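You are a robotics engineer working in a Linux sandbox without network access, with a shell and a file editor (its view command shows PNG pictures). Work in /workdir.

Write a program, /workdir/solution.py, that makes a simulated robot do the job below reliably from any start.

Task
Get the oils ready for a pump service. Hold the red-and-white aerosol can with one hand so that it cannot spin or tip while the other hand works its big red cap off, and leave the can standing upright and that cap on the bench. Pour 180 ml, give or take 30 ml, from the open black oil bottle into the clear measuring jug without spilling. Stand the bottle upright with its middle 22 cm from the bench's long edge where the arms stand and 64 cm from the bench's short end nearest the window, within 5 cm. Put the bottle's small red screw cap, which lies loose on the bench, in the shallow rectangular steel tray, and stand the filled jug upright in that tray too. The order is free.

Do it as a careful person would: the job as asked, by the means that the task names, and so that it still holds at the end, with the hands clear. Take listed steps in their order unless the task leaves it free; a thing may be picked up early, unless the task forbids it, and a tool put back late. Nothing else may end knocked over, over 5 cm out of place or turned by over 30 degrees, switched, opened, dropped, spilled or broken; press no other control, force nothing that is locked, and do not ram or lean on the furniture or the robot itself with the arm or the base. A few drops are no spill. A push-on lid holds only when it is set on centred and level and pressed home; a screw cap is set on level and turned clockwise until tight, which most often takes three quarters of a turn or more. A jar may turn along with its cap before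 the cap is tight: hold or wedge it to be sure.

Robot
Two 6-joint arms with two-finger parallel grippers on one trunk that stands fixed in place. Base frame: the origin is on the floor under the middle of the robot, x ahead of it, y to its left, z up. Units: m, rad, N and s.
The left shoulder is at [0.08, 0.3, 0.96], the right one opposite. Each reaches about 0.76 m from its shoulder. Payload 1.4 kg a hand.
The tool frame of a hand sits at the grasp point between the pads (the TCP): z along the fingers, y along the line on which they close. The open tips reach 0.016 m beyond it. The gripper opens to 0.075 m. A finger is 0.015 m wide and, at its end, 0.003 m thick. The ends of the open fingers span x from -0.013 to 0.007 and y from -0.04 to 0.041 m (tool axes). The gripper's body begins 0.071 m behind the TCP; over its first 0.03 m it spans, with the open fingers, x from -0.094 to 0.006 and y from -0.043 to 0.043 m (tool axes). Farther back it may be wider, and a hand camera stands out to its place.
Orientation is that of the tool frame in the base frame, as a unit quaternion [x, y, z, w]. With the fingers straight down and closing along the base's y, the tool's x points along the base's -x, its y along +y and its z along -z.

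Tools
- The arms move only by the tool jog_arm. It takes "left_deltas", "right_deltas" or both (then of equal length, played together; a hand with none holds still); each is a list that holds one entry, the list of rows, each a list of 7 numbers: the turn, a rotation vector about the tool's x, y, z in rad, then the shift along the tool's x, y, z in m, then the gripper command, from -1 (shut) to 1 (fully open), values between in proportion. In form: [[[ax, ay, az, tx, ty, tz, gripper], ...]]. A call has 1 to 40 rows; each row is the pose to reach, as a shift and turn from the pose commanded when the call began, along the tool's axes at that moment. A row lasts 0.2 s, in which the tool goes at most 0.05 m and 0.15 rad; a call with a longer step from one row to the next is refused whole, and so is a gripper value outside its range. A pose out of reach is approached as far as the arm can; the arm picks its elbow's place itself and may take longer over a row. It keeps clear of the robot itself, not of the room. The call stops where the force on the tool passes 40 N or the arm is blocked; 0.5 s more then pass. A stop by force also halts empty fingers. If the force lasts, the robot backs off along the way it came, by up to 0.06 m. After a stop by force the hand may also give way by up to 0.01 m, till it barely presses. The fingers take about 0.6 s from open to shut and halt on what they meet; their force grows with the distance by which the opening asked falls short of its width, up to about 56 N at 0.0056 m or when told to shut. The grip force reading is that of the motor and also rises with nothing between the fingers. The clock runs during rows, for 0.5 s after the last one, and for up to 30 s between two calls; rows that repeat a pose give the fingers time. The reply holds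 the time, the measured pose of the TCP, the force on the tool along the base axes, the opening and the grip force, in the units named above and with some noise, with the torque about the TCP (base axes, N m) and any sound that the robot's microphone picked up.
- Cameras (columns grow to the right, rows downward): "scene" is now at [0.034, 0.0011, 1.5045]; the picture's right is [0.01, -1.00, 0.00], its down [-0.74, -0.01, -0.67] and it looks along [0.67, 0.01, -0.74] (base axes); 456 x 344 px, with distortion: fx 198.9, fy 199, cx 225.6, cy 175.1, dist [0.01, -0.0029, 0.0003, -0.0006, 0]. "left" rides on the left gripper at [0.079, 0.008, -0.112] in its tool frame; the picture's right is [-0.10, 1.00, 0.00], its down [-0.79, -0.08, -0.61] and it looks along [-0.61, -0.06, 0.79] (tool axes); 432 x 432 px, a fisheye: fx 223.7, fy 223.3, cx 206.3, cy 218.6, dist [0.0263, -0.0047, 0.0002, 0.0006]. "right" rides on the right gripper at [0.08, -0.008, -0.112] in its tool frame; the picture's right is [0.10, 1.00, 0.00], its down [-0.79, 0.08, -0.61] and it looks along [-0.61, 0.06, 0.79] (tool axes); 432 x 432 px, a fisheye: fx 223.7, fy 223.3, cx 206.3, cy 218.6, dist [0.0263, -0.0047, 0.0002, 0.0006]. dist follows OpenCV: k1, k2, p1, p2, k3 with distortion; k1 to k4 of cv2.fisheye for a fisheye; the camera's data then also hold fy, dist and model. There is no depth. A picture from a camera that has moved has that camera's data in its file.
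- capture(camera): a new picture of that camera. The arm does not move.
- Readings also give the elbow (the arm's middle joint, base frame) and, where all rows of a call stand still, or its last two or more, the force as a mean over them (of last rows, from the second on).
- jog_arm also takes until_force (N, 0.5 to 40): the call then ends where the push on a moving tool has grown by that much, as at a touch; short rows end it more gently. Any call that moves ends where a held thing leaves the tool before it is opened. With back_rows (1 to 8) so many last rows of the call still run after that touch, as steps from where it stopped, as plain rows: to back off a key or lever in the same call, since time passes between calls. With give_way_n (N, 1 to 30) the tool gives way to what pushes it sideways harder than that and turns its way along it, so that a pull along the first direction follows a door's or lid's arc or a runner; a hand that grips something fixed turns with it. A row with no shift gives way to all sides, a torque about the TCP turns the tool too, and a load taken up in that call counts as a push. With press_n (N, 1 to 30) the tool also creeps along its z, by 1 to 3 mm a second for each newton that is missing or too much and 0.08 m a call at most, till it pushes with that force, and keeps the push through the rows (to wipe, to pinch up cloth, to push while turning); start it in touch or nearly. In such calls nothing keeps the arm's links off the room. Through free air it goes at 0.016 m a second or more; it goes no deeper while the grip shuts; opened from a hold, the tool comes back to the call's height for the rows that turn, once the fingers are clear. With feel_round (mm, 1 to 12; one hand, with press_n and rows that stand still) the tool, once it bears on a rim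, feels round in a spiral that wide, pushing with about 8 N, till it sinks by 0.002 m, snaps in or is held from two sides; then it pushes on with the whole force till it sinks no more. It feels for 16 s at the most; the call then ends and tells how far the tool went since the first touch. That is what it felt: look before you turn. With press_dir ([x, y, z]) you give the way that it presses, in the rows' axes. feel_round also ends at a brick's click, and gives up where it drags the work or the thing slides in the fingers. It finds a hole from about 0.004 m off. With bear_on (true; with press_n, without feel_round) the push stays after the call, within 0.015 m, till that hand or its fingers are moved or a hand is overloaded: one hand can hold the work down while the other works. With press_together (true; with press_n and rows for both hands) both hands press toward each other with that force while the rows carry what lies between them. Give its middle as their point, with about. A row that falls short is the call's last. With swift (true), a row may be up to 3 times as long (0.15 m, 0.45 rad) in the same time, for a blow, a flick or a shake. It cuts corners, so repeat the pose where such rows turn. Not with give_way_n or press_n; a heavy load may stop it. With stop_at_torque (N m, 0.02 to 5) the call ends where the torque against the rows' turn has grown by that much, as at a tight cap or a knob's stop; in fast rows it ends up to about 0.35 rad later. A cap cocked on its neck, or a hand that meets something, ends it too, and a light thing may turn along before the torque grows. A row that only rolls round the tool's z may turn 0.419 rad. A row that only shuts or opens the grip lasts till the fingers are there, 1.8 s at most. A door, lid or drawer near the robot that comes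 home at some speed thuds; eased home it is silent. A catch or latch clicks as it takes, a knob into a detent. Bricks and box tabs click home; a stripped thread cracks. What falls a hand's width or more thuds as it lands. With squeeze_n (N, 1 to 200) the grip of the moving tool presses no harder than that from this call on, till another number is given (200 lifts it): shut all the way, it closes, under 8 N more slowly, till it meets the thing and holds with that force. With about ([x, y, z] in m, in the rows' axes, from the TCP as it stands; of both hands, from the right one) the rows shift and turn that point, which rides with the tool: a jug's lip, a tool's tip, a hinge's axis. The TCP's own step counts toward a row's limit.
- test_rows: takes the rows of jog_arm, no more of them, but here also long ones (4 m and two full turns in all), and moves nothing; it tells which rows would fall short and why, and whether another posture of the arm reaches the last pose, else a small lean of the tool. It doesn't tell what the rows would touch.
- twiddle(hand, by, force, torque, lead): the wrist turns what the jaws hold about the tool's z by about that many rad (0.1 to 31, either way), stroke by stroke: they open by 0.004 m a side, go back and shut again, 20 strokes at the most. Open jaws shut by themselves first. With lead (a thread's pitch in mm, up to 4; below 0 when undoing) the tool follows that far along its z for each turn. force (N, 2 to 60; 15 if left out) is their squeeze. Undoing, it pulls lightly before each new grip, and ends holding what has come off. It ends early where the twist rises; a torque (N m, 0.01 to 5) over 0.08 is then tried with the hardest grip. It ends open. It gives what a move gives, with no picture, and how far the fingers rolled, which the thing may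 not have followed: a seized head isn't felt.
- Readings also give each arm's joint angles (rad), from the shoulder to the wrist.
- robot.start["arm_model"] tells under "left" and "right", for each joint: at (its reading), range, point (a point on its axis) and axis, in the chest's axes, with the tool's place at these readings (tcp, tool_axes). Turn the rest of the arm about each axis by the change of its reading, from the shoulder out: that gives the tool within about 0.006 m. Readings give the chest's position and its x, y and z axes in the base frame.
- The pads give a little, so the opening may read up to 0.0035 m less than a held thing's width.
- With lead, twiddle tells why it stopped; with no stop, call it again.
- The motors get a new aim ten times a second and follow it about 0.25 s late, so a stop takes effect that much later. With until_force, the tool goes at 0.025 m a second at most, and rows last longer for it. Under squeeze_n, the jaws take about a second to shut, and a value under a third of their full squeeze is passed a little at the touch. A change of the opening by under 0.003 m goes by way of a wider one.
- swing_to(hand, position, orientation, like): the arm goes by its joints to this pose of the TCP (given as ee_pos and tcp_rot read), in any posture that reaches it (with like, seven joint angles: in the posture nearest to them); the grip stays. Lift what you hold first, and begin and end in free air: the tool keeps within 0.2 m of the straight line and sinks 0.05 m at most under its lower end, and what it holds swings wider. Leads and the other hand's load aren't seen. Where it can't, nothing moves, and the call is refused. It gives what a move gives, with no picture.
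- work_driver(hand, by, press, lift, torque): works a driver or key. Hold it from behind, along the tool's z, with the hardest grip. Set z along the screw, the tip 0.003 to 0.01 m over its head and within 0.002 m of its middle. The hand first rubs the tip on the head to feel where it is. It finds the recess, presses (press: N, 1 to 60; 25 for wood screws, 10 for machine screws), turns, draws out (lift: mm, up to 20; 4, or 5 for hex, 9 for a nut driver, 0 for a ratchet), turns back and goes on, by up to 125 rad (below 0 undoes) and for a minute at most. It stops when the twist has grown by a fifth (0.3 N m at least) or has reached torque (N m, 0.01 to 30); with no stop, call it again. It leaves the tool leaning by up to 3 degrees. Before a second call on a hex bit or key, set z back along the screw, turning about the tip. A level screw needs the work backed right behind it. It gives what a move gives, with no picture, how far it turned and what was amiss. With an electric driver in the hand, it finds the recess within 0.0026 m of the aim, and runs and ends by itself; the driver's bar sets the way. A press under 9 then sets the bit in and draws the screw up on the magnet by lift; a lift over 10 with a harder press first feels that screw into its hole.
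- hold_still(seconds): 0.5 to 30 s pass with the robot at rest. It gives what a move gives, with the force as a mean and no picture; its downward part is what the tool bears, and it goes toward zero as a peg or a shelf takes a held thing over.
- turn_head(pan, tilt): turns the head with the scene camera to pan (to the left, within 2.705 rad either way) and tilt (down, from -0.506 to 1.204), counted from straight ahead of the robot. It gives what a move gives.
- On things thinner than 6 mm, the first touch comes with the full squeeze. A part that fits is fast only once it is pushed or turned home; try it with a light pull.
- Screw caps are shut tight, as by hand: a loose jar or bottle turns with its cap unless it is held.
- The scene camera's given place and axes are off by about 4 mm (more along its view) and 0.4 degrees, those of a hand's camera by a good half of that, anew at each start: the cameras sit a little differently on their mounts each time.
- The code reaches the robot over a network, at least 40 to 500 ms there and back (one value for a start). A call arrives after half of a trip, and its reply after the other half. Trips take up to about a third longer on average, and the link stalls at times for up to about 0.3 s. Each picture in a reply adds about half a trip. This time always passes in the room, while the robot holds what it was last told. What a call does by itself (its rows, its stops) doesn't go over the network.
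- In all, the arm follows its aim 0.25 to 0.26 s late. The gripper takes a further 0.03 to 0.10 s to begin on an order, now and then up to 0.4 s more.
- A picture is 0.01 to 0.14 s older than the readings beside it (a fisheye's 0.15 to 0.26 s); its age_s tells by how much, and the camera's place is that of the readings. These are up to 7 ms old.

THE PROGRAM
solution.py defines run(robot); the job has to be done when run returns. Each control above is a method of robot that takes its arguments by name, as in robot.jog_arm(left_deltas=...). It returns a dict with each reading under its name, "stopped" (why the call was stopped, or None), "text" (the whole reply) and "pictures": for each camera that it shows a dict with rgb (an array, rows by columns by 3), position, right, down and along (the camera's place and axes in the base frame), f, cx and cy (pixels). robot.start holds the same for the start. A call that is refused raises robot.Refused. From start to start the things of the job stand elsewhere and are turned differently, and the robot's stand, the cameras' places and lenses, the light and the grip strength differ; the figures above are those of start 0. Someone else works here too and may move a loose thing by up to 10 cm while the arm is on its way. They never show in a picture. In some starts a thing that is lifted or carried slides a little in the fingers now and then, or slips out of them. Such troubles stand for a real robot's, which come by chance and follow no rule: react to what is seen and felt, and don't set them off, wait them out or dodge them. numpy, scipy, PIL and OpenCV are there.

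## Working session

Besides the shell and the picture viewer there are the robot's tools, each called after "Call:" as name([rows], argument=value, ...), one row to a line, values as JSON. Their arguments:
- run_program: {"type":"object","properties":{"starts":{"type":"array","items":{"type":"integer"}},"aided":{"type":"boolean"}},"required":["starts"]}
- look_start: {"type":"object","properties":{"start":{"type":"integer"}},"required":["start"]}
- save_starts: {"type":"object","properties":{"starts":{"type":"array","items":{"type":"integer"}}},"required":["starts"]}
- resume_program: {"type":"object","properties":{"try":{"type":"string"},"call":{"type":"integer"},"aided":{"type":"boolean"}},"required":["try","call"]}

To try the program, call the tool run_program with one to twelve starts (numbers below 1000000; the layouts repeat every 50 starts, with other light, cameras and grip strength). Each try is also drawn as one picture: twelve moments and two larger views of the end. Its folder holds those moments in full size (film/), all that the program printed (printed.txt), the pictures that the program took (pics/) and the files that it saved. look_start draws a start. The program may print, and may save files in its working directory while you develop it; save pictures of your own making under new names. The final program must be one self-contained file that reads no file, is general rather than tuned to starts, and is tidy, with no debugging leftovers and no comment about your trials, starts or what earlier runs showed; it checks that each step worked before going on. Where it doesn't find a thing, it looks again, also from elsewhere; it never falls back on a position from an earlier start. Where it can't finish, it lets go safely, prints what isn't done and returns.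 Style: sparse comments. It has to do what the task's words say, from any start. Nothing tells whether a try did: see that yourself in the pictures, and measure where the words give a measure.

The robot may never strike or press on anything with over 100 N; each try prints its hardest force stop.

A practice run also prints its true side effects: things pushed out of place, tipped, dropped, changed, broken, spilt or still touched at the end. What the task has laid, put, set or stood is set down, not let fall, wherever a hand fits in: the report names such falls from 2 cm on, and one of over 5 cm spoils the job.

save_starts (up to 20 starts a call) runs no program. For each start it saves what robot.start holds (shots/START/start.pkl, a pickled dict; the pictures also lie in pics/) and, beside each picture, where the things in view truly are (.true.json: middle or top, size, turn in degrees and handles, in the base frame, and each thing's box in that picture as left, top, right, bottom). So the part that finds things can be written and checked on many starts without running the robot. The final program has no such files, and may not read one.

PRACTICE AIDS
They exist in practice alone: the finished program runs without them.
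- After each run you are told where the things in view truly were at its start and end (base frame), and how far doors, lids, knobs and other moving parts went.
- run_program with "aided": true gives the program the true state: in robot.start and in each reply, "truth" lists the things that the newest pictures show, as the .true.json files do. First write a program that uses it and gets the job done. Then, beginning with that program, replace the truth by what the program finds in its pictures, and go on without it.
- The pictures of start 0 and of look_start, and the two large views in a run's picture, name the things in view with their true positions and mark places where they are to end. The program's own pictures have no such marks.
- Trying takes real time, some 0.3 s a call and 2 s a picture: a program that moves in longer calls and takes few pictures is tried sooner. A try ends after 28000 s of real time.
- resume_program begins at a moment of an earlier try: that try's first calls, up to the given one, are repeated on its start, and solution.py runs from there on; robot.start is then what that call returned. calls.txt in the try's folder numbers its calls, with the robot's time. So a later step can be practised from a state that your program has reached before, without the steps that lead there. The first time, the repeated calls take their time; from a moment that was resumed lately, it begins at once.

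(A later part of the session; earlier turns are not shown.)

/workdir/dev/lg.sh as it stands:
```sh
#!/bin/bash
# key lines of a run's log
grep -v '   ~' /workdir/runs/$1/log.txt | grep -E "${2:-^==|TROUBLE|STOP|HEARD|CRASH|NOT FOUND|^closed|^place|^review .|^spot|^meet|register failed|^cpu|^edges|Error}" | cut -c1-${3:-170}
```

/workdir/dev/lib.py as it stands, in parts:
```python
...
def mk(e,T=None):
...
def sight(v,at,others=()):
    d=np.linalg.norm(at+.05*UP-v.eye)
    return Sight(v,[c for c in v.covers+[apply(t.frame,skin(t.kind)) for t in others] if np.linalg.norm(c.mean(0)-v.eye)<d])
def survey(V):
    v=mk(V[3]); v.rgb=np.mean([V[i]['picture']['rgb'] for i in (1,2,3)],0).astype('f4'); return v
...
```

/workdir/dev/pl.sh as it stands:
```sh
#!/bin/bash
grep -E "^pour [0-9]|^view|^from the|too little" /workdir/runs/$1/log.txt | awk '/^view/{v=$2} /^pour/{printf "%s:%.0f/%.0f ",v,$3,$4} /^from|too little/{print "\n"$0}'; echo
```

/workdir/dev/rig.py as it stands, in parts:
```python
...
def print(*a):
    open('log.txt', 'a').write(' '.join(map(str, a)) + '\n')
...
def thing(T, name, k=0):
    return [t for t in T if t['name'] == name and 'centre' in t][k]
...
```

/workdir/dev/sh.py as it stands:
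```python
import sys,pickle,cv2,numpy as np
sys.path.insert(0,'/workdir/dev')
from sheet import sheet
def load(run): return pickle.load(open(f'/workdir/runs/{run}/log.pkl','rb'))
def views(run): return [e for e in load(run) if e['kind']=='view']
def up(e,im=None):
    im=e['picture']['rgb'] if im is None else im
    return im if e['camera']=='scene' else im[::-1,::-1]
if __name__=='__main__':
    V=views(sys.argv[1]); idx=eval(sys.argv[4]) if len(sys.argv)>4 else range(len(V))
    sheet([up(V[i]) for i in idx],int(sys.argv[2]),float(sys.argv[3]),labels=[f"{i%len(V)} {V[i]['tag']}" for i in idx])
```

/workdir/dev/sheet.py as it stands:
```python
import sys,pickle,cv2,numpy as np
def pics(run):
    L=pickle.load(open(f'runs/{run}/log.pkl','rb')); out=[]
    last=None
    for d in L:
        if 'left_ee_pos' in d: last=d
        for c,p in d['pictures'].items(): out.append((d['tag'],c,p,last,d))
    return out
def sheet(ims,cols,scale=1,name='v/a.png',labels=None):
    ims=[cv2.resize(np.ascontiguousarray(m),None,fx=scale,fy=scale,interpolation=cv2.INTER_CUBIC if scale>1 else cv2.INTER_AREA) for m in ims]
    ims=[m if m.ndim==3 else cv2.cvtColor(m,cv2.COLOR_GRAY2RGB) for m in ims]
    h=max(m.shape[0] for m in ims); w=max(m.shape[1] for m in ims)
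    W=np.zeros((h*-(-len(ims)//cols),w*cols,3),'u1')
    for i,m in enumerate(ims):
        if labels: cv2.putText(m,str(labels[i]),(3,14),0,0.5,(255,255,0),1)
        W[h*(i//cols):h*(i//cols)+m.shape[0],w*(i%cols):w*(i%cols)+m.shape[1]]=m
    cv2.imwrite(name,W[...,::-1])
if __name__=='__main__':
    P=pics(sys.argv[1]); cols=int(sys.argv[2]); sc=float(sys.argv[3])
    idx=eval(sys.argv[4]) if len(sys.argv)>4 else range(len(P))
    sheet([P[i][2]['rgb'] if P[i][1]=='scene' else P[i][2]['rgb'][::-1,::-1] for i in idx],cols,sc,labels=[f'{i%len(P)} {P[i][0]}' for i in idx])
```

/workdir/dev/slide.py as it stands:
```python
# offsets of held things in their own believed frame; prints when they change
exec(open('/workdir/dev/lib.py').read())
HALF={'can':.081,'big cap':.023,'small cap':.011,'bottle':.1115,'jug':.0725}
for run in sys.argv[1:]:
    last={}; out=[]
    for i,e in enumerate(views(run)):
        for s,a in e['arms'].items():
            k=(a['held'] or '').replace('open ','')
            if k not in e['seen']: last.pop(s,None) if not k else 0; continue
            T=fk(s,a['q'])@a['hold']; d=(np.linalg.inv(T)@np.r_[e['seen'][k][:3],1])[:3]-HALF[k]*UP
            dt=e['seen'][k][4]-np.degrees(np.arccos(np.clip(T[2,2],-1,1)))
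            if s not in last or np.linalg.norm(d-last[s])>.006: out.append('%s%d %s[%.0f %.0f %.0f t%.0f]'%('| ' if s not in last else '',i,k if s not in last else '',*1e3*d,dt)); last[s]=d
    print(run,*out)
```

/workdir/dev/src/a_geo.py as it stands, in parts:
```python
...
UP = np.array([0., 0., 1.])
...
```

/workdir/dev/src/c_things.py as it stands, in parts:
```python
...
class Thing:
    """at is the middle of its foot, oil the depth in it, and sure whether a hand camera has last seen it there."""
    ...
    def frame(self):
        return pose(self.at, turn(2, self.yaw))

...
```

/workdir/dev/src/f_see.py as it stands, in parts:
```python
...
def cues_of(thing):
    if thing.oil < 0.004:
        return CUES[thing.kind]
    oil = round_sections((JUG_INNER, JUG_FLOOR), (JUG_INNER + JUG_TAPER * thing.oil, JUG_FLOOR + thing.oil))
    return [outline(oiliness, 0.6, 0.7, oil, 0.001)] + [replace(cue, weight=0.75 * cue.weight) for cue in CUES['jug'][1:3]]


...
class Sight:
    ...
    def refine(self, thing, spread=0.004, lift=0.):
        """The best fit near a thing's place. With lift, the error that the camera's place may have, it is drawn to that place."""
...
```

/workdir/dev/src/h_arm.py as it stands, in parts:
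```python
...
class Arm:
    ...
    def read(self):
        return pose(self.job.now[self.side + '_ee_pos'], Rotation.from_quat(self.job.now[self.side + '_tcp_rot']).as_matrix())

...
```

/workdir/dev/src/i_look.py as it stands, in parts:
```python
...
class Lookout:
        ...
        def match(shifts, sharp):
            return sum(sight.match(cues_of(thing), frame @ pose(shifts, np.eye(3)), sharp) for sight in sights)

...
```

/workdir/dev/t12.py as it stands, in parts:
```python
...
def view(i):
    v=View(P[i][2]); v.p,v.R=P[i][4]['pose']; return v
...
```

```bash
cd /workdir; dev/lg.sh 016_start36; dev/pl.sh 016_start36
```

```text
edges [5.3 4.3]
review jug:missing
review jug:missing
NOT FOUND jug
TROUBLE the jug was not found (attempt survey clear_doubts)
edges [-8.2 13.0]
== stow_cap
register failed
closed small cap 0.0383
place small cap 0.009396 [488.1 400.3 782.0]
== uncap
closed can 0.0653
meet 0.02664 [420.0 40.0 870.0] 0.15
spot [-7.9 6.0 -4.5] 0.23/0.59 [215.6 215.4 -13.7 -13.9 145.8]
spot [0.8 0.1 -1.2] 0.22/0.57 [216.3 216.4 -12.7 -12.7 148.5]
closed big cap 0.0639
HEARD pop
place open can 0.04 [517.4 -286.9 780.0]
place big cap 0.02847 [491.8 33.1 780.0]
== fill_jug
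closed bottle 0.0571
spot [-11.5 1.7 -0.1] 0.15/0.22 0.16/0.23 [264.8 252.2 248.9 248.4 95.2]
spot [2.0 0.5 1.9] 0.12/0.29 0.17/0.30 [282.3 281.7 281.1 273.2 280.3]
spot [1.1 1.1 0.8] 0.13/0.40 0.20/0.38 [336.2 336.0 334.8 333.1 -29.3]
== stand_bottle
place bottle 0.04 [651.8 -167.0 780.0]
== stow_jug
closed jug 0.0061
place jug 0.01654 [533.8 327.6 782.0]
review jug:missing
review jug:moved
review jug:missing
NOT FOUND jug
TROUBLE the jug was not found (attempt stow_jug stow clear_doubts)
== stow_jug
review jug:missing
NOT FOUND jug
TROUBLE the jug was not found (attempt stow_jug stow pick clear_doubts)
== stow_jug
review jug:missing
NOT FOUND jug
TROUBLE the jug was not found (attempt stow_jug stow pick clear_doubts)
== stow_jug
review jug:missing
NOT FOUND jug
TROUBLE the jug was not found (attempt stow_jug stow pick clear_doubts)
== stow_jug
review jug:missing
NOT FOUND jug
TROUBLE the jug was not found (attempt stow_jug stow pick clear_doubts)
== stow_jug
review jug:missing
review jug:missing
NOT FOUND jug
TROUBLE the jug was not found (attempt stow_jug stow pick clear_doubts)
review jug:missing
NOT FOUND jug
TROUBLE the jug was not found (attempt inspect clear_doubts)
cpu 172.6
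73:76/0 74:78/0 75:80/0 76:82/0 77:84/0 78:86/0 79:87/0 80:88/0 81:89/0 82:90/0 83:91/0 84:92/36 85:92/49 86:92/68 87:93/83 88:93/101 89:93/111 90:94/122 91:94/137 92:94/150 93:94/160 94:94/167 95:94/171 96:94/184 97:74/184 
```

View /workdir/runs/016_start36/film.png

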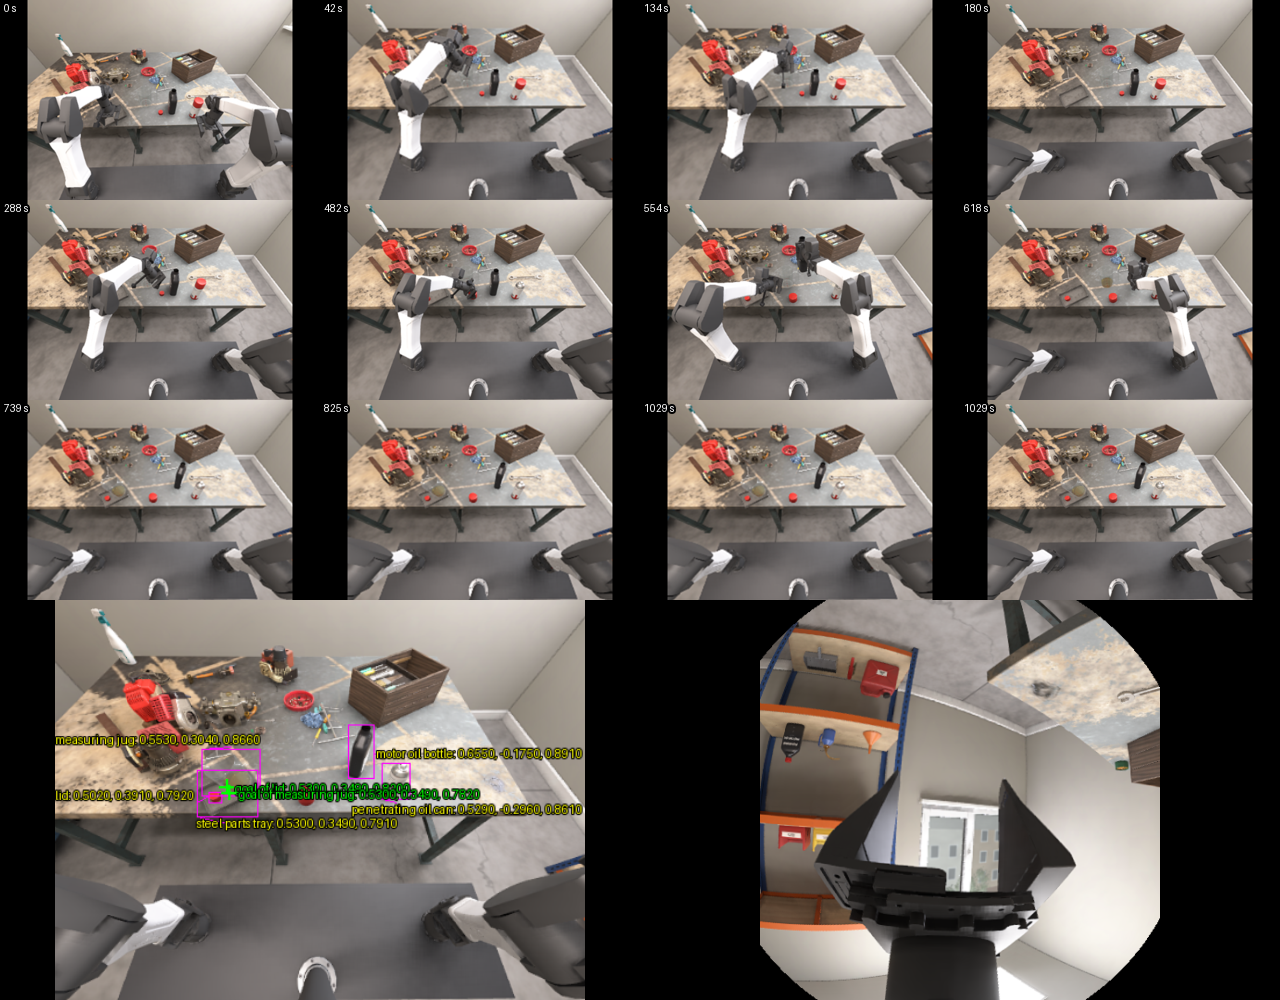

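```bash
cd /workdir; grep -v '   ~' runs/016_start36/log.txt | sed -n 1,150p | cut -c1-190
```

```text
view 0 scene survey.look_about
view 1 scene survey.look_about
view 2 scene survey.look_about
view 3 scene survey.look_about
edges [5.3 4.3]
candidates can 0.47/1.00<8 5 0> 0.28/1.00<128 812 0> 0.28/1.00<128 813 0> 0.28/1.00<128 812 0>
candidates bottle 0.60/1.00<7 5 1 -3d> 0.60/1.00<8 5 1 -3d> 0.60/1.00<8 5 1 -3d> 0.60/1.00<7 5 1 -3d>
candidates small cap 0.61/1.00<7 5 0> 0.61/1.00<7 5 0> 0.61/1.00<7 5 0> 0.61/1.00<7 5 0>
candidates tray 0.48/1.00<2 14 0 -0d> 0.48/1.00<2 14 0 -0d> 0.48/1.00<17 -8 0 -0d> 0.41/1.00<36 -35 0 1d>
candidates jug 0.46/1.00<9 11 1 89d> 0.26/1.00<1 98 1 89d> 0.26/1.00<105 -58 1 89d> 0.25/1.00<140 32 1 89d>
overlook 0 0.32 0.8
view 4 left calibrate.review
   match 0.4325
register [7.3 4.4 5.9 -0.7 3.7 2.3]
   tray 0.75/0.84<-3 5 0 -0d> shift [-5.2 -9.0 0.0] trust 0.5
   jug 0.39/1.00<-3 10 1 89d> shift [-12.1 -1.2 0.0] trust 0.5
review
overlook -0.5 0.32 0.8
view 5 left calibrate.review
   match 0.4238
register [1.5 2.9 2.6 0.5 0.3 0.0]
   bottle 0.59/0.77<-0 5 1 1d> shift [-7.9 0.7 0.0] trust 0.5
   small cap 0.60/1.00<-0 3 0> shift [-6.9 -2.0 0.0] trust 0.5
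   jug 0.50/0.96<-2 9 1 48d> shift [-7.2 -1.5 0.0] trust 0.5
review
overlook -0.3 0.32 0.8
view 6 left calibrate.review
   match 0.4794
register [0.7 1.6 0.7 0.1 0.2 -0.2]
   bottle 0.61/1.00<-0 7 1 1d> shift [-3.8 1.9 0.0] trust 0.5
   small cap 0.59/1.00<-0 5 0> shift [-3.4 0.8 0.0] trust 0.5
   jug 0.45/0.96<-1 10 1 -110d> shift [-2.8 0.4 0.0] trust 0.5
review
overlook 0.5 0.32 0.8
view 7 left calibrate.review
   match 0.4824
register [2.3 -3.7 0.7 -0.1 -0.1 -0.4]
   tray 0.70/1.00<-8 8 0 0d> shift [-7.6 -1.4 0.0] trust 0.5
   jug 0.41/0.98<-5 14 1 -110d> shift [-5.4 4.3 0.0] trust 0.5
review
overlook 0.8 0.32 0.65
view 8 right calibrate.review
   match 0.3663
register [4.3 2.7 -2.8 1.1 0.7 2.0]
   can 0.42/0.94<-3 6 0> shift [-10.8 1.1 0.0] trust 0.5
review
overlook 0.1 0.38 0.65
view 9 right calibrate.review
   match 0.4032
register [3.2 -3.2 -0.6 -1.2 0.5 0.3]
   far 0.35/1.00<-5 6 0>
   can 0.35/1.00<-5 6 0> shift [-8.8 0.4 0.0] trust 0.5
   bottle 0.40/0.93<-5 4 1 -1d> shift [-6.3 -1.5 0.0] trust 0.5
   small cap 0.59/1.00<-4 5 0> shift [-6.0 0.9 0.0] trust 0.5
review
overlook -0.3 0.32 0.65
view 10 right calibrate.review
   match 0.426
register [2.1 1.4 1.2 -0.1 0.0 -0.0]
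   far 0.33/1.00<-6 6 0>
   can 0.33/1.00<-6 6 0> shift [-8.0 0.3 0.0] trust 0.5
   far 0.35/0.91<-18 11 1 -5d>
   bottle 0.35/0.91<-18 11 1 -5d> shift [-18.0 5.4 0.0] trust 0.5
   small cap 0.59/1.00<-7 4 0> shift [-5.6 -1.0 0.0] trust 0.5
   jug 0.38/1.00<-10 8 1 -110d> shift [-8.2 -3.5 0.0] trust 0.5
review
overlook -0.7 0.38 0.65
view 11 right calibrate.review
   match 0.5168
register [-0.5 3.5 0.9 0.2 -0.1 0.4]
   far 0.33/1.00<-6 1 0>
   can 0.33/1.00<-6 1 0> shift [-7.6 -4.3 0.0] trust 0.5
   far 0.36/1.00<-7 1 1 0d>
   bottle 0.36/1.00<-7 1 1 0d> shift [-3.3 -5.3 0.0] trust 0.5
review
overlook 0 0.27 0.65
view 12 left seen.review
   match 0.35
register [-0.6 0.7 1.2 0.1 0.0 -0.1]
   small cap 0.59/0.68<-6 4 0> shift [-1.5 -0.3 0.0] trust 0.5
   jug 0.37/1.00<-10 7 1 48d> shift [-6.0 -3.5 0.0] trust 1
review
overlook -1.1 0.32 0.5
view 13 left seen.review
   match 0.2308
register [0.4 -3.8 0.5 -0.0 0.6 -0.2]
   small cap 0.60/1.00<-5 2 0> shift [-0.0 -2.4 0.0] trust 0.5
   jug 0.51/1.00<-5 10 1 48d> shift [4.7 2.5 0.0] trust 1
review
overlook 0.1 0.27 0.65
view 14 left seen.review
   match 0.3683
register [0.1 0.4 -0.1 0.1 0.1 -0.0]
   small cap 0.56/0.57<-6 3 0> shift [-0.6 -0.5 0.0] trust 0.5
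   far 0.35/1.00<-9 6 1 48d>
   jug 0.35/1.00<-9 7 1 48d> shift [-3.8 -3.2 0.0] trust 1
review
overlook -0.6 0.27 0.65
view 15 left seen.review
   match 0.3022
register [-1.3 -0.8 0.4 0.1 0.2 -0.1]
   bottle 0.55/1.00<-4 4 1 3d> shift [0.2 -1.6 0.0] trust 0.5
   small cap 0.61/1.00<-5 3 0> shift [0.4 -0.3 0.0] trust 0.5
   jug 0.41/0.99<-7 9 1 48d> shift [2.0 2.7 0.0] trust 1
review
view 16 scene clear_doubts.locate
candidates jug 0.44/1.00<-6 8 1 -76d> 0.31/1.00<134 459 1 -76d> 0.26/1.00<88 -63 1 -76d> 0.25/1.00<-93 435 1 -76d>
overlook 0.2 0.38 0.5
view 17 left seen.review
   match 0.2596
register [0.6 -2.3 0.0 -0.6 0.1 0.1]
   far 0.24/1.00<132 464 1 -76d>
   jug 0.24/1.00<132 464 1 -76d> shift [-1.6 4.4 0.0] trust 1
review jug:missing
overlook 0.5 0.38 0.5
view 18 left seen.review
   match 0.3249
register [-0.1 -1.5 1.3 -0.5 0.1 -0.1]
   far 0.25/1.00<86 390 1 -76d>
   jug 0.23/1.00<130 462 1 -76d> shift [-3.3 3.1 0.0] trust 1
review jug:missing
NOT FOUND jug
TROUBLE the jug was not found (attempt survey clear_doubts)
view 19 scene survey.look_about
view 20 scene survey.look_about
view 21 scene survey.look_about
view 22 scene survey.look_about
edges [-8.2 13.0]
candidates can 0.47/1.00<-6 5 0> 0.28/1.00<111 805 0> 0.28/1.00<111 805 0> 0.28/1.00<111 805 0>
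candidates bottle 0.60/1.00<-7 4 1 -3d> 0.60/1.00<-7 4 1 -3d> 0.60/1.00<-7 4 1 -3d> 0.60/1.00<-7 4 1 -3d>
candidates small cap 0.60/1.00<-8 4 0> 0.60/1.00<-8 4 0> 0.60/1.00<-8 4 0> 0.00/1.00<-98 -520 0>
candidates tray 0.49/1.00<-9 5 0 -0d> 0.49/1.00<-9 5 0 -0d> 0.48/1.00<2 -12 0 -0d> 0.41/1.00<19 -36 0 1d>
candidates jug 0.48/1.00<-8 8 1 89d> 0.27/1.00<87 -60 1 89d> 0.26/1.00<17 416 1 89d> 0.23/1.00<123 31 1 89d>
overlook 0 0.32 0.8
view 23 left calibrate.review
   match 0.3959
register [1.1 1.5 1.0 -0.2 -0.0 0.2]
   tray 0.76/0.75<-11 2 0 -1d> shift [-1.6 -3.1 0.0] trust 0.5
   far 0.35/1.00<-11 7 1 89d>
   jug 0.35/1.00<-11 7 1 89d> shift [-3.6 -1.1 0.0] trust 0.5
review
overlook 0.8 0.32 0.65
view 24 right calibrate.review
   match 0.388
register [-0.0 0.8 0.2 0.2 -0.0 -0.2]
   can 0.45/0.96<-8 2 0> shift [-1.5 -2.8 0.0] trust 0.5
review
overlook 0 0.27 0.65
view 25 right seen.review
   match 0.405
```

```bash
cd /workdir; awk '/== stow_jug/{n++} n==1' runs/016_start36/log.txt | cut -c1-200 | head -90
```

```text
== stow_jug
overlook 0 0.27 0.8
   ~ l travel.follow 649.9 [457.3 352.8 931.8] e [1.6 -0.3 1.9 0.0 -0.3 0.2] F (-2.3 0 0.5) w 0.0751  
   ~ l overlook.wait 650.7 [457.3 352.4 931.9] e [1.6 0.2 1.8 -0.0 -0.3 0.1] F (-1.6 -0.1 1.2) w 0.0751  
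view 104 left seen.review
   match 0.3818
register [0.5 1.1 -0.1 -0.2 -0.2 0.0]
   small cap 0.59/1.00<-11 3 1> shift [-0.5 -0.4 0.0] trust 0.5
   tray 0.70/1.00<-11 0 0 0d> shift [0.3 -3.2 0.0] trust 1
   jug 0.40/0.94<-9 5 1 -5d> shift [1.4 -0.5 0.0] trust 0.5
review
grip jug 0.03245 (left 36)
overlook 5.571 0.27 0.65
   ~ l travel.follow 657.9 [588.7 148.3 985.0] e [1.0 0.1 -0.4 -0.2 -0.0 0.0] F (-12 2.3 -3.9) w 0.0399  
   ~ l overlook.wait 658.8 [588.7 148.1 985.3] e [1.0 0.3 -0.7 -0.1 0.0 0.0] F (-6.3 0.5 -2.8) w 0.0399  
view 105 left pick.review
   match 0.2813
register [-0.9 1.6 0.8 0.2 -0.1 0.2]
   jug 0.57/0.98<-9 4 1 3d> shift [0.8 -1.3 0.0] trust 1
   big cap 0.56/0.91<-9 1 0> shift [-0.2 0.5 0.0] trust 0.5
view 106 scene pick.review
   far 0.28/1.00<-5 6 0>
   open can 0.28/1.00<-5 6 0> shift [3.7 -2.1 0.0] trust 0
   bottle 0.62/1.00<-8 7 1 6d> shift [-4.5 -0.8 0.0] trust 0
   small cap 0.63/0.79<-10 2 1> shift [1.5 -1.5 0.0] trust 0
   tray 0.54/0.78<1 -12 0 1d> shift [11.7 -12.5 0.0] trust 0
review
grip jug 0.03186 (left 36)
   ~ l travel.follow 663.5 [607.3 57.9 971.9] e [1.4 -1.8 0.1 -0.1 0.0 -0.2] F (-5.9 2.3 -0.8) w 0.0399  
   ~ l settle.wait 664.5 [611.7 54.0 974.2] e [-3.0 2.0 -2.2 0.2 0.8 -0.0] F (-7 2.6 -1.9) w 0.0399  
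   ~ l settle.wait 665.5 [608.5 55.1 972.5] e [0.1 0.9 -0.5 -0.2 -0.0 0.4] F (-4.8 1.6 -1.5) w 0.0399  
   ~ l reach.wait 666.4 [608.5 55.1 972.4] e [0.1 0.9 -0.4 -0.2 -0.0 0.4] F (-4.5 1.7 -1.3) w 0.0399  
view 107 left reach.confirm
   jug 0.43/0.65<-8 3 1 3d> shift [0.9 -0.9 0.0] trust 1
   ~ l reach.slide 668 [604.9 58.0 971.0] e [2.2 0.0 1.0 -0.1 -0.7 0.1] F (-0.3 0.1 1) w 0.0399  
   ~ l reach.slide 669.6 [604.7 57.9 928.4] e [2.4 0.1 7.9 -0.6 -1.8 0.2] F (8 -2.9 1.4) w 0.0399  
   ~ l settle.wait 670.7 [606.8 57.6 937.2] e [0.3 0.4 -0.9 0.2 0.4 0.3] F (5.4 -1.7 0.2) w 0.0399  
   ~ l reach.wait 671.5 [606.9 57.6 937.3] e [0.3 0.4 -1.0 0.2 0.4 0.3] F (7 -2 -1.1) w 0.0399  
view 108 left reach.confirm
   jug 0.46/0.71<-6 7 1 -1d> shift [1.9 3.5 0.0] trust 1
   ~ l reach.slide 673.7 [609.3 61.1 910.6] e [-0.2 0.4 -3.6 0.2 0.9 0.1] F (-7.7 2.2 -1.5) w 0.0399  
   ~ l settle.wait 674.7 [608.7 61.7 911.6] e [0.3 -0.2 -4.6 0.2 0.7 0.0] F (2 -1.5 0.4) w 0.0399  
   ~ l jaws.wait 676.6 [608.7 62.0 912.0] e [0.4 -0.5 -5.0 0.3 0.5 -0.0] F (-6.6 0.5 0.1) w 0.0061  
closed jug 0.0061
   ~ l close.slide 678.4 [603.0 63.9 921.5] e [5.9 -3.0 0.7 -0.6 -1.8 -0.0] F (-7.5 2.1 -5.4) w 0.0061  
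   ~ l close.slide 679.6 [603.3 63.5 939.9] e [5.7 -2.6 2.4 -0.4 -1.4 0.0] F (-4.7 1.4 -5.9) w 0.0061  
   ~ l settle.wait 680.7 [609.0 61.4 946.9] e [-0.1 -0.5 -4.7 0.2 0.3 0.0] F (-1.4 0.3 -3.4) w 0.0061  
   ~ l settle.wait 681.7 [608.3 61.2 945.4] e [0.7 -0.3 -3.2 0.1 0.1 0.1] F (-8.3 2.1 -5.1) w 0.0061  
view 109 left pick.close (jug [10.4 -13.0 -0.8] tilt 1)
place jug 0.01654 [533.8 327.6 782.0]
   ~ l travel.follow 688.5 [489.6 293.3 951.3] e [-1.4 -1.6 2.9 -0.5 -0.6 -0.3] F (-0.9 0.4 -1.7) w 0.0048  
   ~ l settle.wait 689.5 [489.3 292.6 951.3] e [-1.1 -0.9 2.9 -0.1 -0.5 -0.1] F (1.9 0.3 -1.9) w 0.0048  
   ~ l settle.wait 690.6 [488.8 291.7 949.9] e [-0.6 0.0 4.3 0.0 -0.5 0.1] F (2.9 0.6 -3) w 0.0048  
   ~ l settle.wait 691.6 [488.4 291.6 950.9] e [-0.3 0.1 3.3 0.3 -0.3 -0.0] F (4.4 1.6 -2.6) w 0.0048  
view 110 left hover.review (jug [15.7 -20.3 -3.8] tilt 5)
   big cap 0.45/1.00<-7 -2 0> shift [2.3 -3.1 0.0] trust 0
view 111 scene hover.review (jug [15.7 -20.3 -3.8] tilt 5)
   far 0.28/1.00<-6 4 0>
   open can 0.28/1.00<-6 4 0> shift [3.2 -3.4 0.0] trust 0
   bottle 0.62/1.00<-8 7 1 7d> shift [-4.4 -0.9 0.0] trust 0
   small cap 0.62/0.77<-10 6 1> shift [0.7 2.5 0.0] trust 0
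review
   ~ l place.slide 693.6 [489.0 291.1 933.5] e [-0.9 0.6 -7.3 0.3 1.0 0.2] F (2.7 0.7 -0.9) w 0.0048  
   ~ l settle.wait 694.6 [489.9 290.8 932.5] e [-1.7 1.0 -6.3 0.3 1.5 0.1] F (-0.6 0.4 0.7) w 0.0048  
   ~ l settle.wait 695.7 [490.0 290.7 931.8] e [-1.8 1.1 -5.6 0.2 1.3 0.4] F (-5.7 -0.8 0) w 0.0048  
   ~ l place.slide 697.2 [493.3 290.3 929.7] e [-5.1 1.4 -18.5 1.0 2.5 0.4] F (-1.5 1.2 6) w 0.0048  
   ~ l place.wait 698.5 [493.3 291.0 928.6] e [-5.1 0.8 -17.4 1.5 2.4 0.1] F (-3.5 1.5 9.8) w 0.0048  
view 112 left stow.place (jug [17.0 -18.3 1.0] tilt 8)
   ~ l jaws.wait 700.3 [490.4 292.9 911.4] e [-2.2 -1.2 -0.2 0.5 0.6 -0.4] F (-0.9 1.4 3) w 0.0399  
   ~ l let_go.slide 702.1 [490.5 292.3 972.2] e [-2.3 -0.6 4.0 0.5 -0.1 -0.1] F (-2.8 -0.1 -3.2) w 0.0399  
view 113 left stow.place
overlook 0 0.27 0.8
   ~ l travel.follow 707.6 [472.8 327.4 996.7] e [0.7 0.2 0.5 0.1 -0.1 0.2] F (1 0 -1.3) w 0.0399  
   ~ l overlook.wait 708.5 [472.8 327.4 996.8] e [0.7 0.2 0.4 0.1 -0.1 0.2] F (1.2 0.5 -0.7) w 0.0399  
view 114 left seen.review
   match 0.3482
register [0.5 1.7 -0.0 -0.3 -0.0 -0.1]
   small cap 0.59/1.00<-11 3 1> shift [0.5 -0.2 0.0] trust 0.5
   tray 0.50/0.94<-11 2 0 -1d> shift [-0.3 1.6 0.0] trust 0.5
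   far 0.32/0.96<6 -4 -11 7d>
   jug 0.14/0.97<-8 16 -11 7d> shift [12.8 4.1 0.0] trust 1
   big cap 0.54/0.75<-10 3 0> shift [-1.0 2.5 0.0] trust 0.5
review jug:missing
overlook -0.9 0.27 0.8
   ~ l travel.follow 717 [495.6 374.3 997.3] e [0.7 0.6 -0.1 -0.3 -0.2 -0.0] F (1 -0.1 -0.3) w 0.0399  
   ~ l overlook.wait 717.9 [495.6 374.5 997.1] e [0.7 0.4 0.0 -0.3 -0.2 -0.0] F (-3.3 -1.1 -2.3) w 0.0399  
view 115 left seen.review
   match 0.3125
register [2.4 -0.9 -0.6 -0.0 -0.1 -0.3]
   small cap 0.49/1.00<-12 5 1> shift [-0.9 1.5 0.0] trust 0.5
```

```bash
cd /workdir; export OMP_NUM_THREADS=1 OPENBLAS_NUM_THREADS=1; python dev/ov.py 016_start36 3 1 "12 13 14 109 110 112 113 114 115" things; cat dev/ov.py | head -50
```

```text
exec(open('/workdir/dev/lib.py').read())
def overlay(e,which='both',v=None):
    v=v or mk(e); im=cv2.resize(np.clip(v.rgb*(0.6+0.4*v.free[...,None]),0,255).astype('u1'),None,fx=2,fy=2,interpolation=cv2.INTER_CUBIC)
    sets=[]
    if which!='truth': sets+=[(k,Thing(kind,at,yaw).frame,(0,255,255)) for k,(kind,at,yaw,*_) in e['things'].items() if not any(a['held']==kind for a in e['arms'].values())]
    if which!='things': sets+=[(k,Thing(k,np.r_[t[:2],t[2]-{'can':.081,'big cap':.023,'small cap':.011,'bottle':.111,'jug':.0725,'tray':.011}[k]],t[3]).frame,(0,255,0)) for k,t in e['truth'].items() if k in CUES and k!='can']
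    for k,T,col in sets:
        eye=np.linalg.inv(T)@np.r_[v.eye,1]
        for c in CUES[e['things'][k][0] if k in e['things'] and e['things'][k][0] in CUES else k]:
            m=np.ones(len(c.points),bool) if c.faces is None else np.not_equal(*((f*(eye[:3]-c.points)).sum(1)>0 for f in c.faces))
            P=apply(T,c.points[m]); P=P[(P-v.eye)@v.T[:3,2]>0]
            for u in v.project(P): cv2.circle(im,tuple(int(round(2*x+.5)) for x in u),1,col,-1)
    return up(e,im)
if __name__=='__main__':
    V=views(sys.argv[1]); idx=eval(sys.argv[4]); which=sys.argv[5] if len(sys.argv)>5 else 'both'
    sheet([overlay(V[i],which) for i in idx],int(sys.argv[2]),float(sys.argv[3])/2,labels=[f"{i%len(V)} {V[i]['tag']}" for i in idx])Traceback (most recent call last):
  File "/workdir/dev/ov.py", line 15, in <module>
    V=views(sys.argv[1]); idx=eval(sys.argv[4]); which=sys.argv[5] if len(sys.argv)>5 else 'both'
                              ~~~~^^^^^^^^^^^^^
  File "<string>", line 1
    12 13 14 109 110 112 113 114 115
       ^^
SyntaxError: invalid syntax
```

View /workdir/v/a.png

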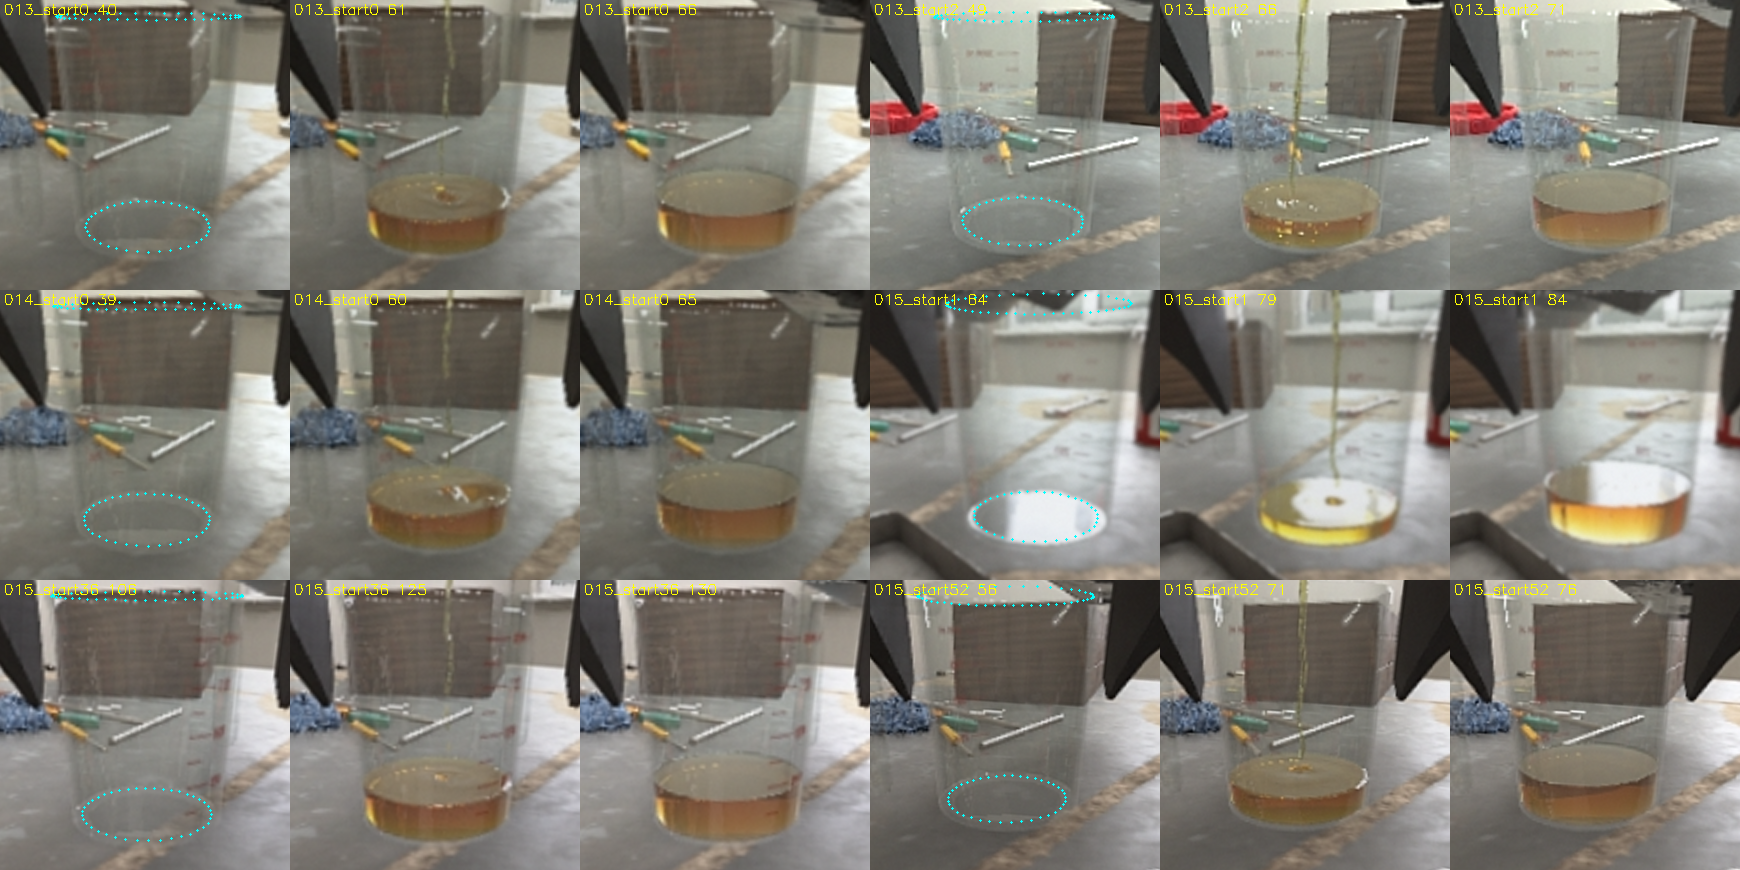

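```bash
cd /workdir; export OMP_NUM_THREADS=1 OPENBLAS_NUM_THREADS=1; python dev/sh.py 016_start36 3 1 "[12,13,14,109,110,112,113,114,115]"; cat dev/lib.py
```

```text
import sys,glob,time; sys.path.insert(0,'/workdir/dev')
from sh import *
for f in sorted(glob.glob('/workdir/dev/src/[a-i]_*.py')): exec(compile(open(f).read(),f,'exec'))
np.set_printoptions(precision=1,suppress=True,linewidth=200)
def note(*a): pass
def mk(e,T=None):
    v=View(e['picture']); v.T=e['T'] if T is None else T; solids=[]; v.covers=[]
    for s,a in e['arms'].items():
        if s==e['camera']:
            tool=pose(e['now'][s+'_ee_pos'],Rotation.from_quat(e['now'][s+'_tcp_rot']).as_matrix())
            solids+=[apply(v.T@np.linalg.inv(v.read)@tool,part) for part in hand_solids(a['width'])]
        else: v.covers+=arm_solids(s,a['q'],a['width'])
    v.free=v.without(solids)
    return v
def rq(now,side):
    raw,m=now[side+'_joint angles'],-1 if side=='left' else 1
    return np.array([m*raw[0],raw[1],raw[3],raw[4],m*(raw[5]-np.pi/2),m*raw[6]])

def sight(v,at,others=()):
    d=np.linalg.norm(at+.05*UP-v.eye)
    return Sight(v,[c for c in v.covers+[apply(t.frame,skin(t.kind)) for t in others] if np.linalg.norm(c.mean(0)-v.eye)<d])
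def survey(V):
    v=mk(V[3]); v.rgb=np.mean([V[i]['picture']['rgb'] for i in (1,2,3)],0).astype('f4'); return v
RUNS=sorted(p.split('/')[-1] for p in glob.glob('/workdir/runs/01[02]_*'))
def err(f,t):
    per={'jug':2*np.pi,'bottle':np.pi,'tray':np.pi}.get(f.thing.kind)
    return '%.2f/%.2f [%4.0f%4.0f%s]'%(f.quality,f.share,*(1e3*(f.thing.at[:2]-t[:2])),'%4.0f°'%np.degrees(wrap(f.thing.yaw-t[3],per)) if per else '')
def crop(v,p,half,size=400,marks=(),gain=1):
    z=(p-v.eye)/np.linalg.norm(p-v.eye); x=np.cross(z,UP); x/=np.linalg.norm(x); y=np.cross(z,x)
    g=np.linspace(-half,half,size); im=np.clip(gain*sample(v.rgb,v.project(p+g[None,:,None]*x+g[:,None,None]*y),cv2.INTER_CUBIC),0,255).astype('u1')
    for cues,T,col in marks:
        e=np.linalg.inv(T)@np.r_[v.eye,1]
        for c in cues:
            k=np.ones(len(c.points),bool) if c.faces is None else np.not_equal(*((f*(e[:3]-c.points)).sum(1)>0 for f in c.faces))
            r=apply(T,c.points[k])-v.eye; r=r/(r@z)[:,None]*np.linalg.norm(p-v.eye)
            for a,b in zip(r@x,r@y): cv2.circle(im,(int(round((a+half)/2/half*(size-1))),int(round((b+half)/2/half*(size-1)))),1,col,-1)
    return im
```

View /workdir/v/a.png

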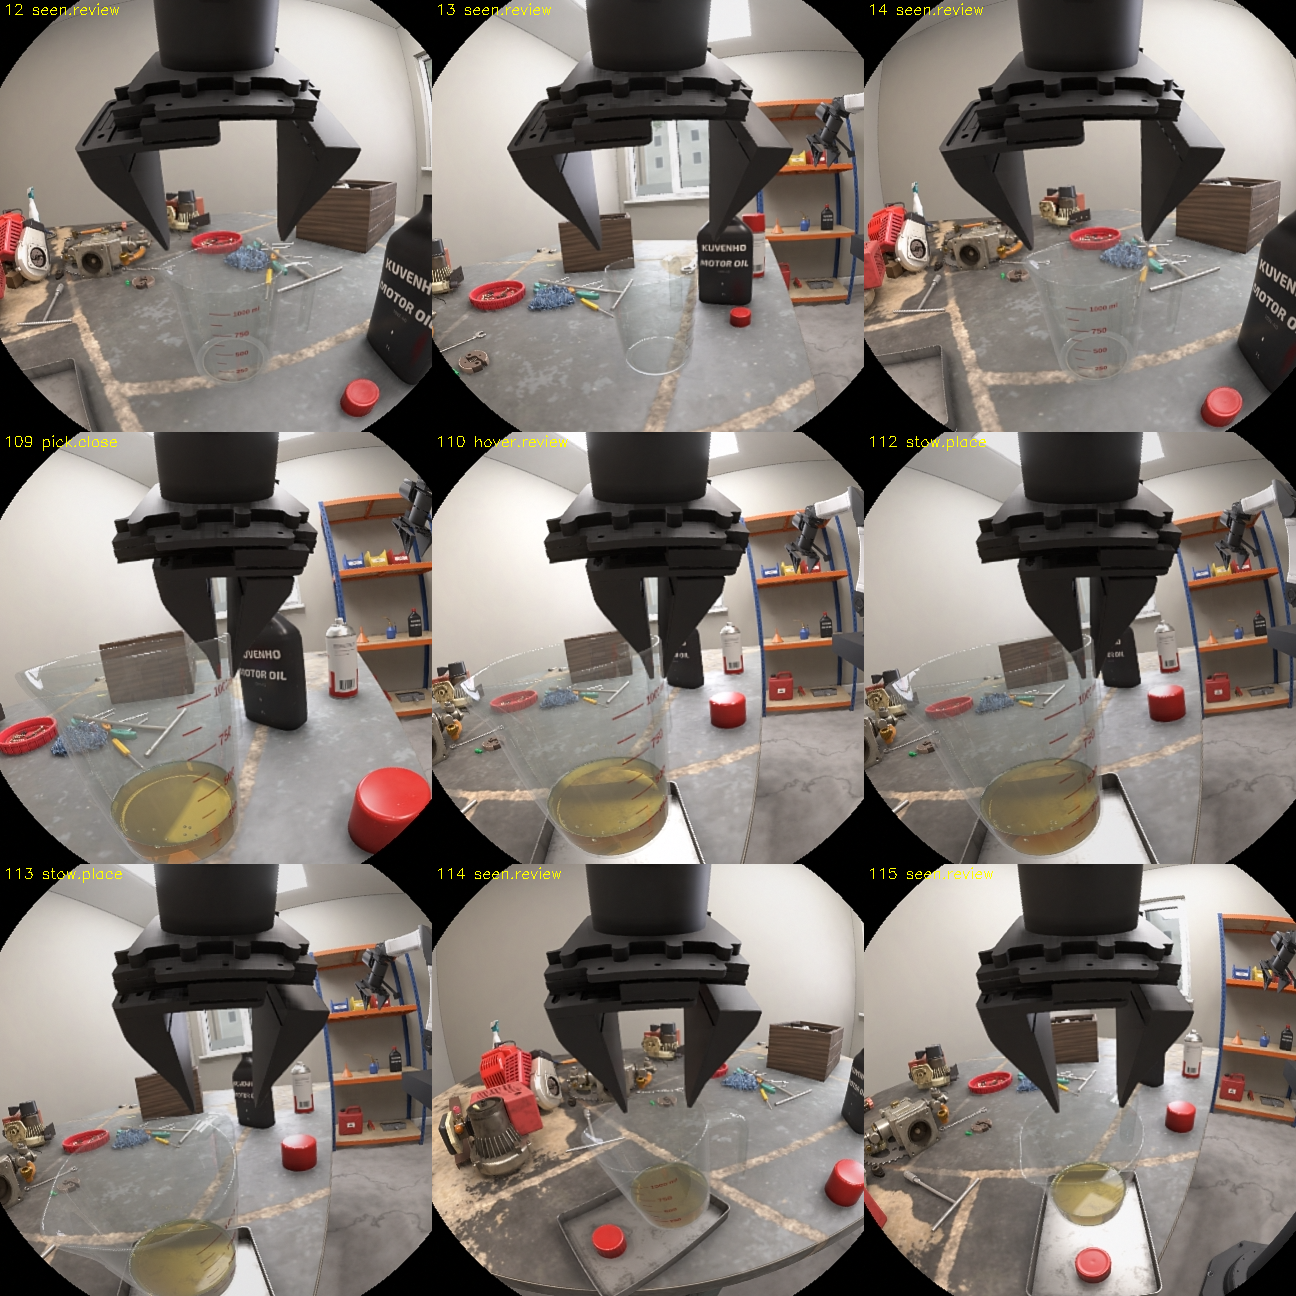

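```bash
cd /workdir; export OMP_NUM_THREADS=1 OPENBLAS_NUM_THREADS=1
dev/lg.sh 016_start55; dev/pl.sh 016_start55; python dev/slide.py 016_start55 | tail -30
cat > dev/t50.py <<'E'
# cache: hand views of the standing jug with a fitted place and the true turn
exec(open('/workdir/dev/lib.py').read())
import pickle
out=[]
for run in sorted(p.split('/')[-1] for p in glob.glob('/workdir/runs/01[2-9]_*')):
    try: V=views(run)
    except Exception as ex: print(run,ex); continue
    n=0
    for i,e in enumerate(V):
        if e['camera']=='scene' or 'jug' not in e['seen'] or any(a['held']=='jug' for a in e['arms'].values()) or 'jug' not in e.get('things',{}): continue
        if 'review' not in e['tag'] and 'confirm' not in e['tag']: continue
        t=e['seen']['jug']; k=e['things']['jug']
        if t[4]>2 or np.linalg.norm(k[1][:2]-t[:2])>.03: continue
        v=mk(e)
        if np.linalg.norm(k[1]+.07*UP-v.eye)>.45: continue
        th=Thing('jug',k[1].copy(),0.,k[3] if len(k)>3 else 0.)
        s=sight(v,th.at,[Thing(a[0],a[1],a[2]) for a in e['things'].values() if a[0] not in('jug','tray') and not any(b['held']==a[0] for b in e['arms'].values())])
        if s.match(cues_of(th),th.frame[None],.002)[1,0]<.5: continue
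        f=s.refine(th,.004)
        if f.quality<.27: continue
        s.maps={}
        out.append(dict(run=run,i=i,sight=s,at=f.thing.at,was=th.at,yaw=t[3],oil=th.oil)); n+=1
    print(run,n)
pickle.dump([dict(o,sight=(o['sight'].view.__dict__|dict(rgb=o['sight'].view.rgb.astype('u1'),free=o['sight'].view.free.astype('u1')),o['sight'].free.astype('u1'))) for o in out],open('/workdir/dev/jugviews.pkl','wb'))
E
python dev/t50.py
```

```text
edges [0.9 -11.9]
== stow_cap
closed small cap 0.0375
place small cap 0.007898 [388.4 284.5 782.0]
== uncap
closed can 0.0651
meet 0.03185 [420.0 -80.0 870.0] 0.15
HEARD pop
spot [-6.6 9.4 -26.2] 0.20/0.62 [156.8 156.7 157.0 136.3 -28.0]
TROUBLE the can has slid in the fingers (attempt uncap pull_cap reseat)
== uncap
place can 0.04 [492.7 -300.0 780.0]
closed can 0.0656
meet 0.03178 [420.0 -80.0 870.0] 0.15
spot [-8.2 1.5 -1.0] 0.25/0.60 [247.7 247.4 -29.5 -28.7 -28.7]
spot [-0.6 -0.6 0.1] 0.24/0.57 [238.1 237.7 -28.8 220.9 2.5]
closed big cap 0.0646
place open can 0.03889 [492.7 -300.0 780.0]
place big cap 0.02018 [400.9 -100.0 780.0]
== fill_jug
closed bottle 0.0335
place bottle 0.03354 [557.4 -110.6 780.0]
closed bottle 0.0565
spot [-0.9 7.4 -3.0] 0.42/0.75 0.20/0.46 [608.0 607.8 607.8 177.5 177.1]
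spot [-2.3 4.1 8.3] 0.22/0.57 0.18/0.44 [373.7 373.9 374.0 367.9 142.0]
spot [0.0 0.3 2.1] 0.23/0.57 0.15/0.43 [378.9 378.7 378.5 74.3 74.4]
== stand_bottle
place bottle 0.01509 [560.9 -166.9 780.0]
== stow_jug
closed jug 0.0038
place jug 0.01702 [468.3 304.6 782.0]
cpu 79.09
75:76/0 76:78/0 77:80/0 78:82/0 79:84/0 80:86/0 81:87/0 82:88/0 83:89/0 84:90/0 85:91/0 86:92/0 87:93/34 88:93/45 89:93/57 90:94/70 91:94/89 92:94/103 93:94/114 94:94/128 95:94/142 96:94/151 97:94/161 98:94/171 99:74/175 
016_start55 | 17 small cap[1 -6 3 t-1] | 27 can[-8 1 -30 t3] 29 [0 -8 -4 t3] | 37 can[-5 -4 2 t-2] 38 [-2 0 -2 t0] 39 [6 -1 -1 t0] | 41 big cap[6 1 -0 t1] 42 [2 16 -6 t-0] 46 [6 0 -1 t1] | 56 bottle[-1 2 -2 t0] | 65 bottle[-3 -0 0 t1] 66 [-1 2 -5 t1] 70 [-0 3 5 t0] 72 [2 -0 0 t-1] 100 [2 -10 -5 t0] | 111 jug[7 -3 -1 t2] 112 [12 -9 -3 t5]
012_start52 0
012_start53 0
012_start54 0
012_start55 0
012_start56 0
012_start57 0
012_start58 0
012_start59 0
012_start60 0
012_start61 0
012_start62 0
012_start63 0
013_start0 28
013_start2 19
014_start0 20
014_start1 57
015_start1 20
015_start36 26
015_start52 16
016_start36 21
016_start55 17
```

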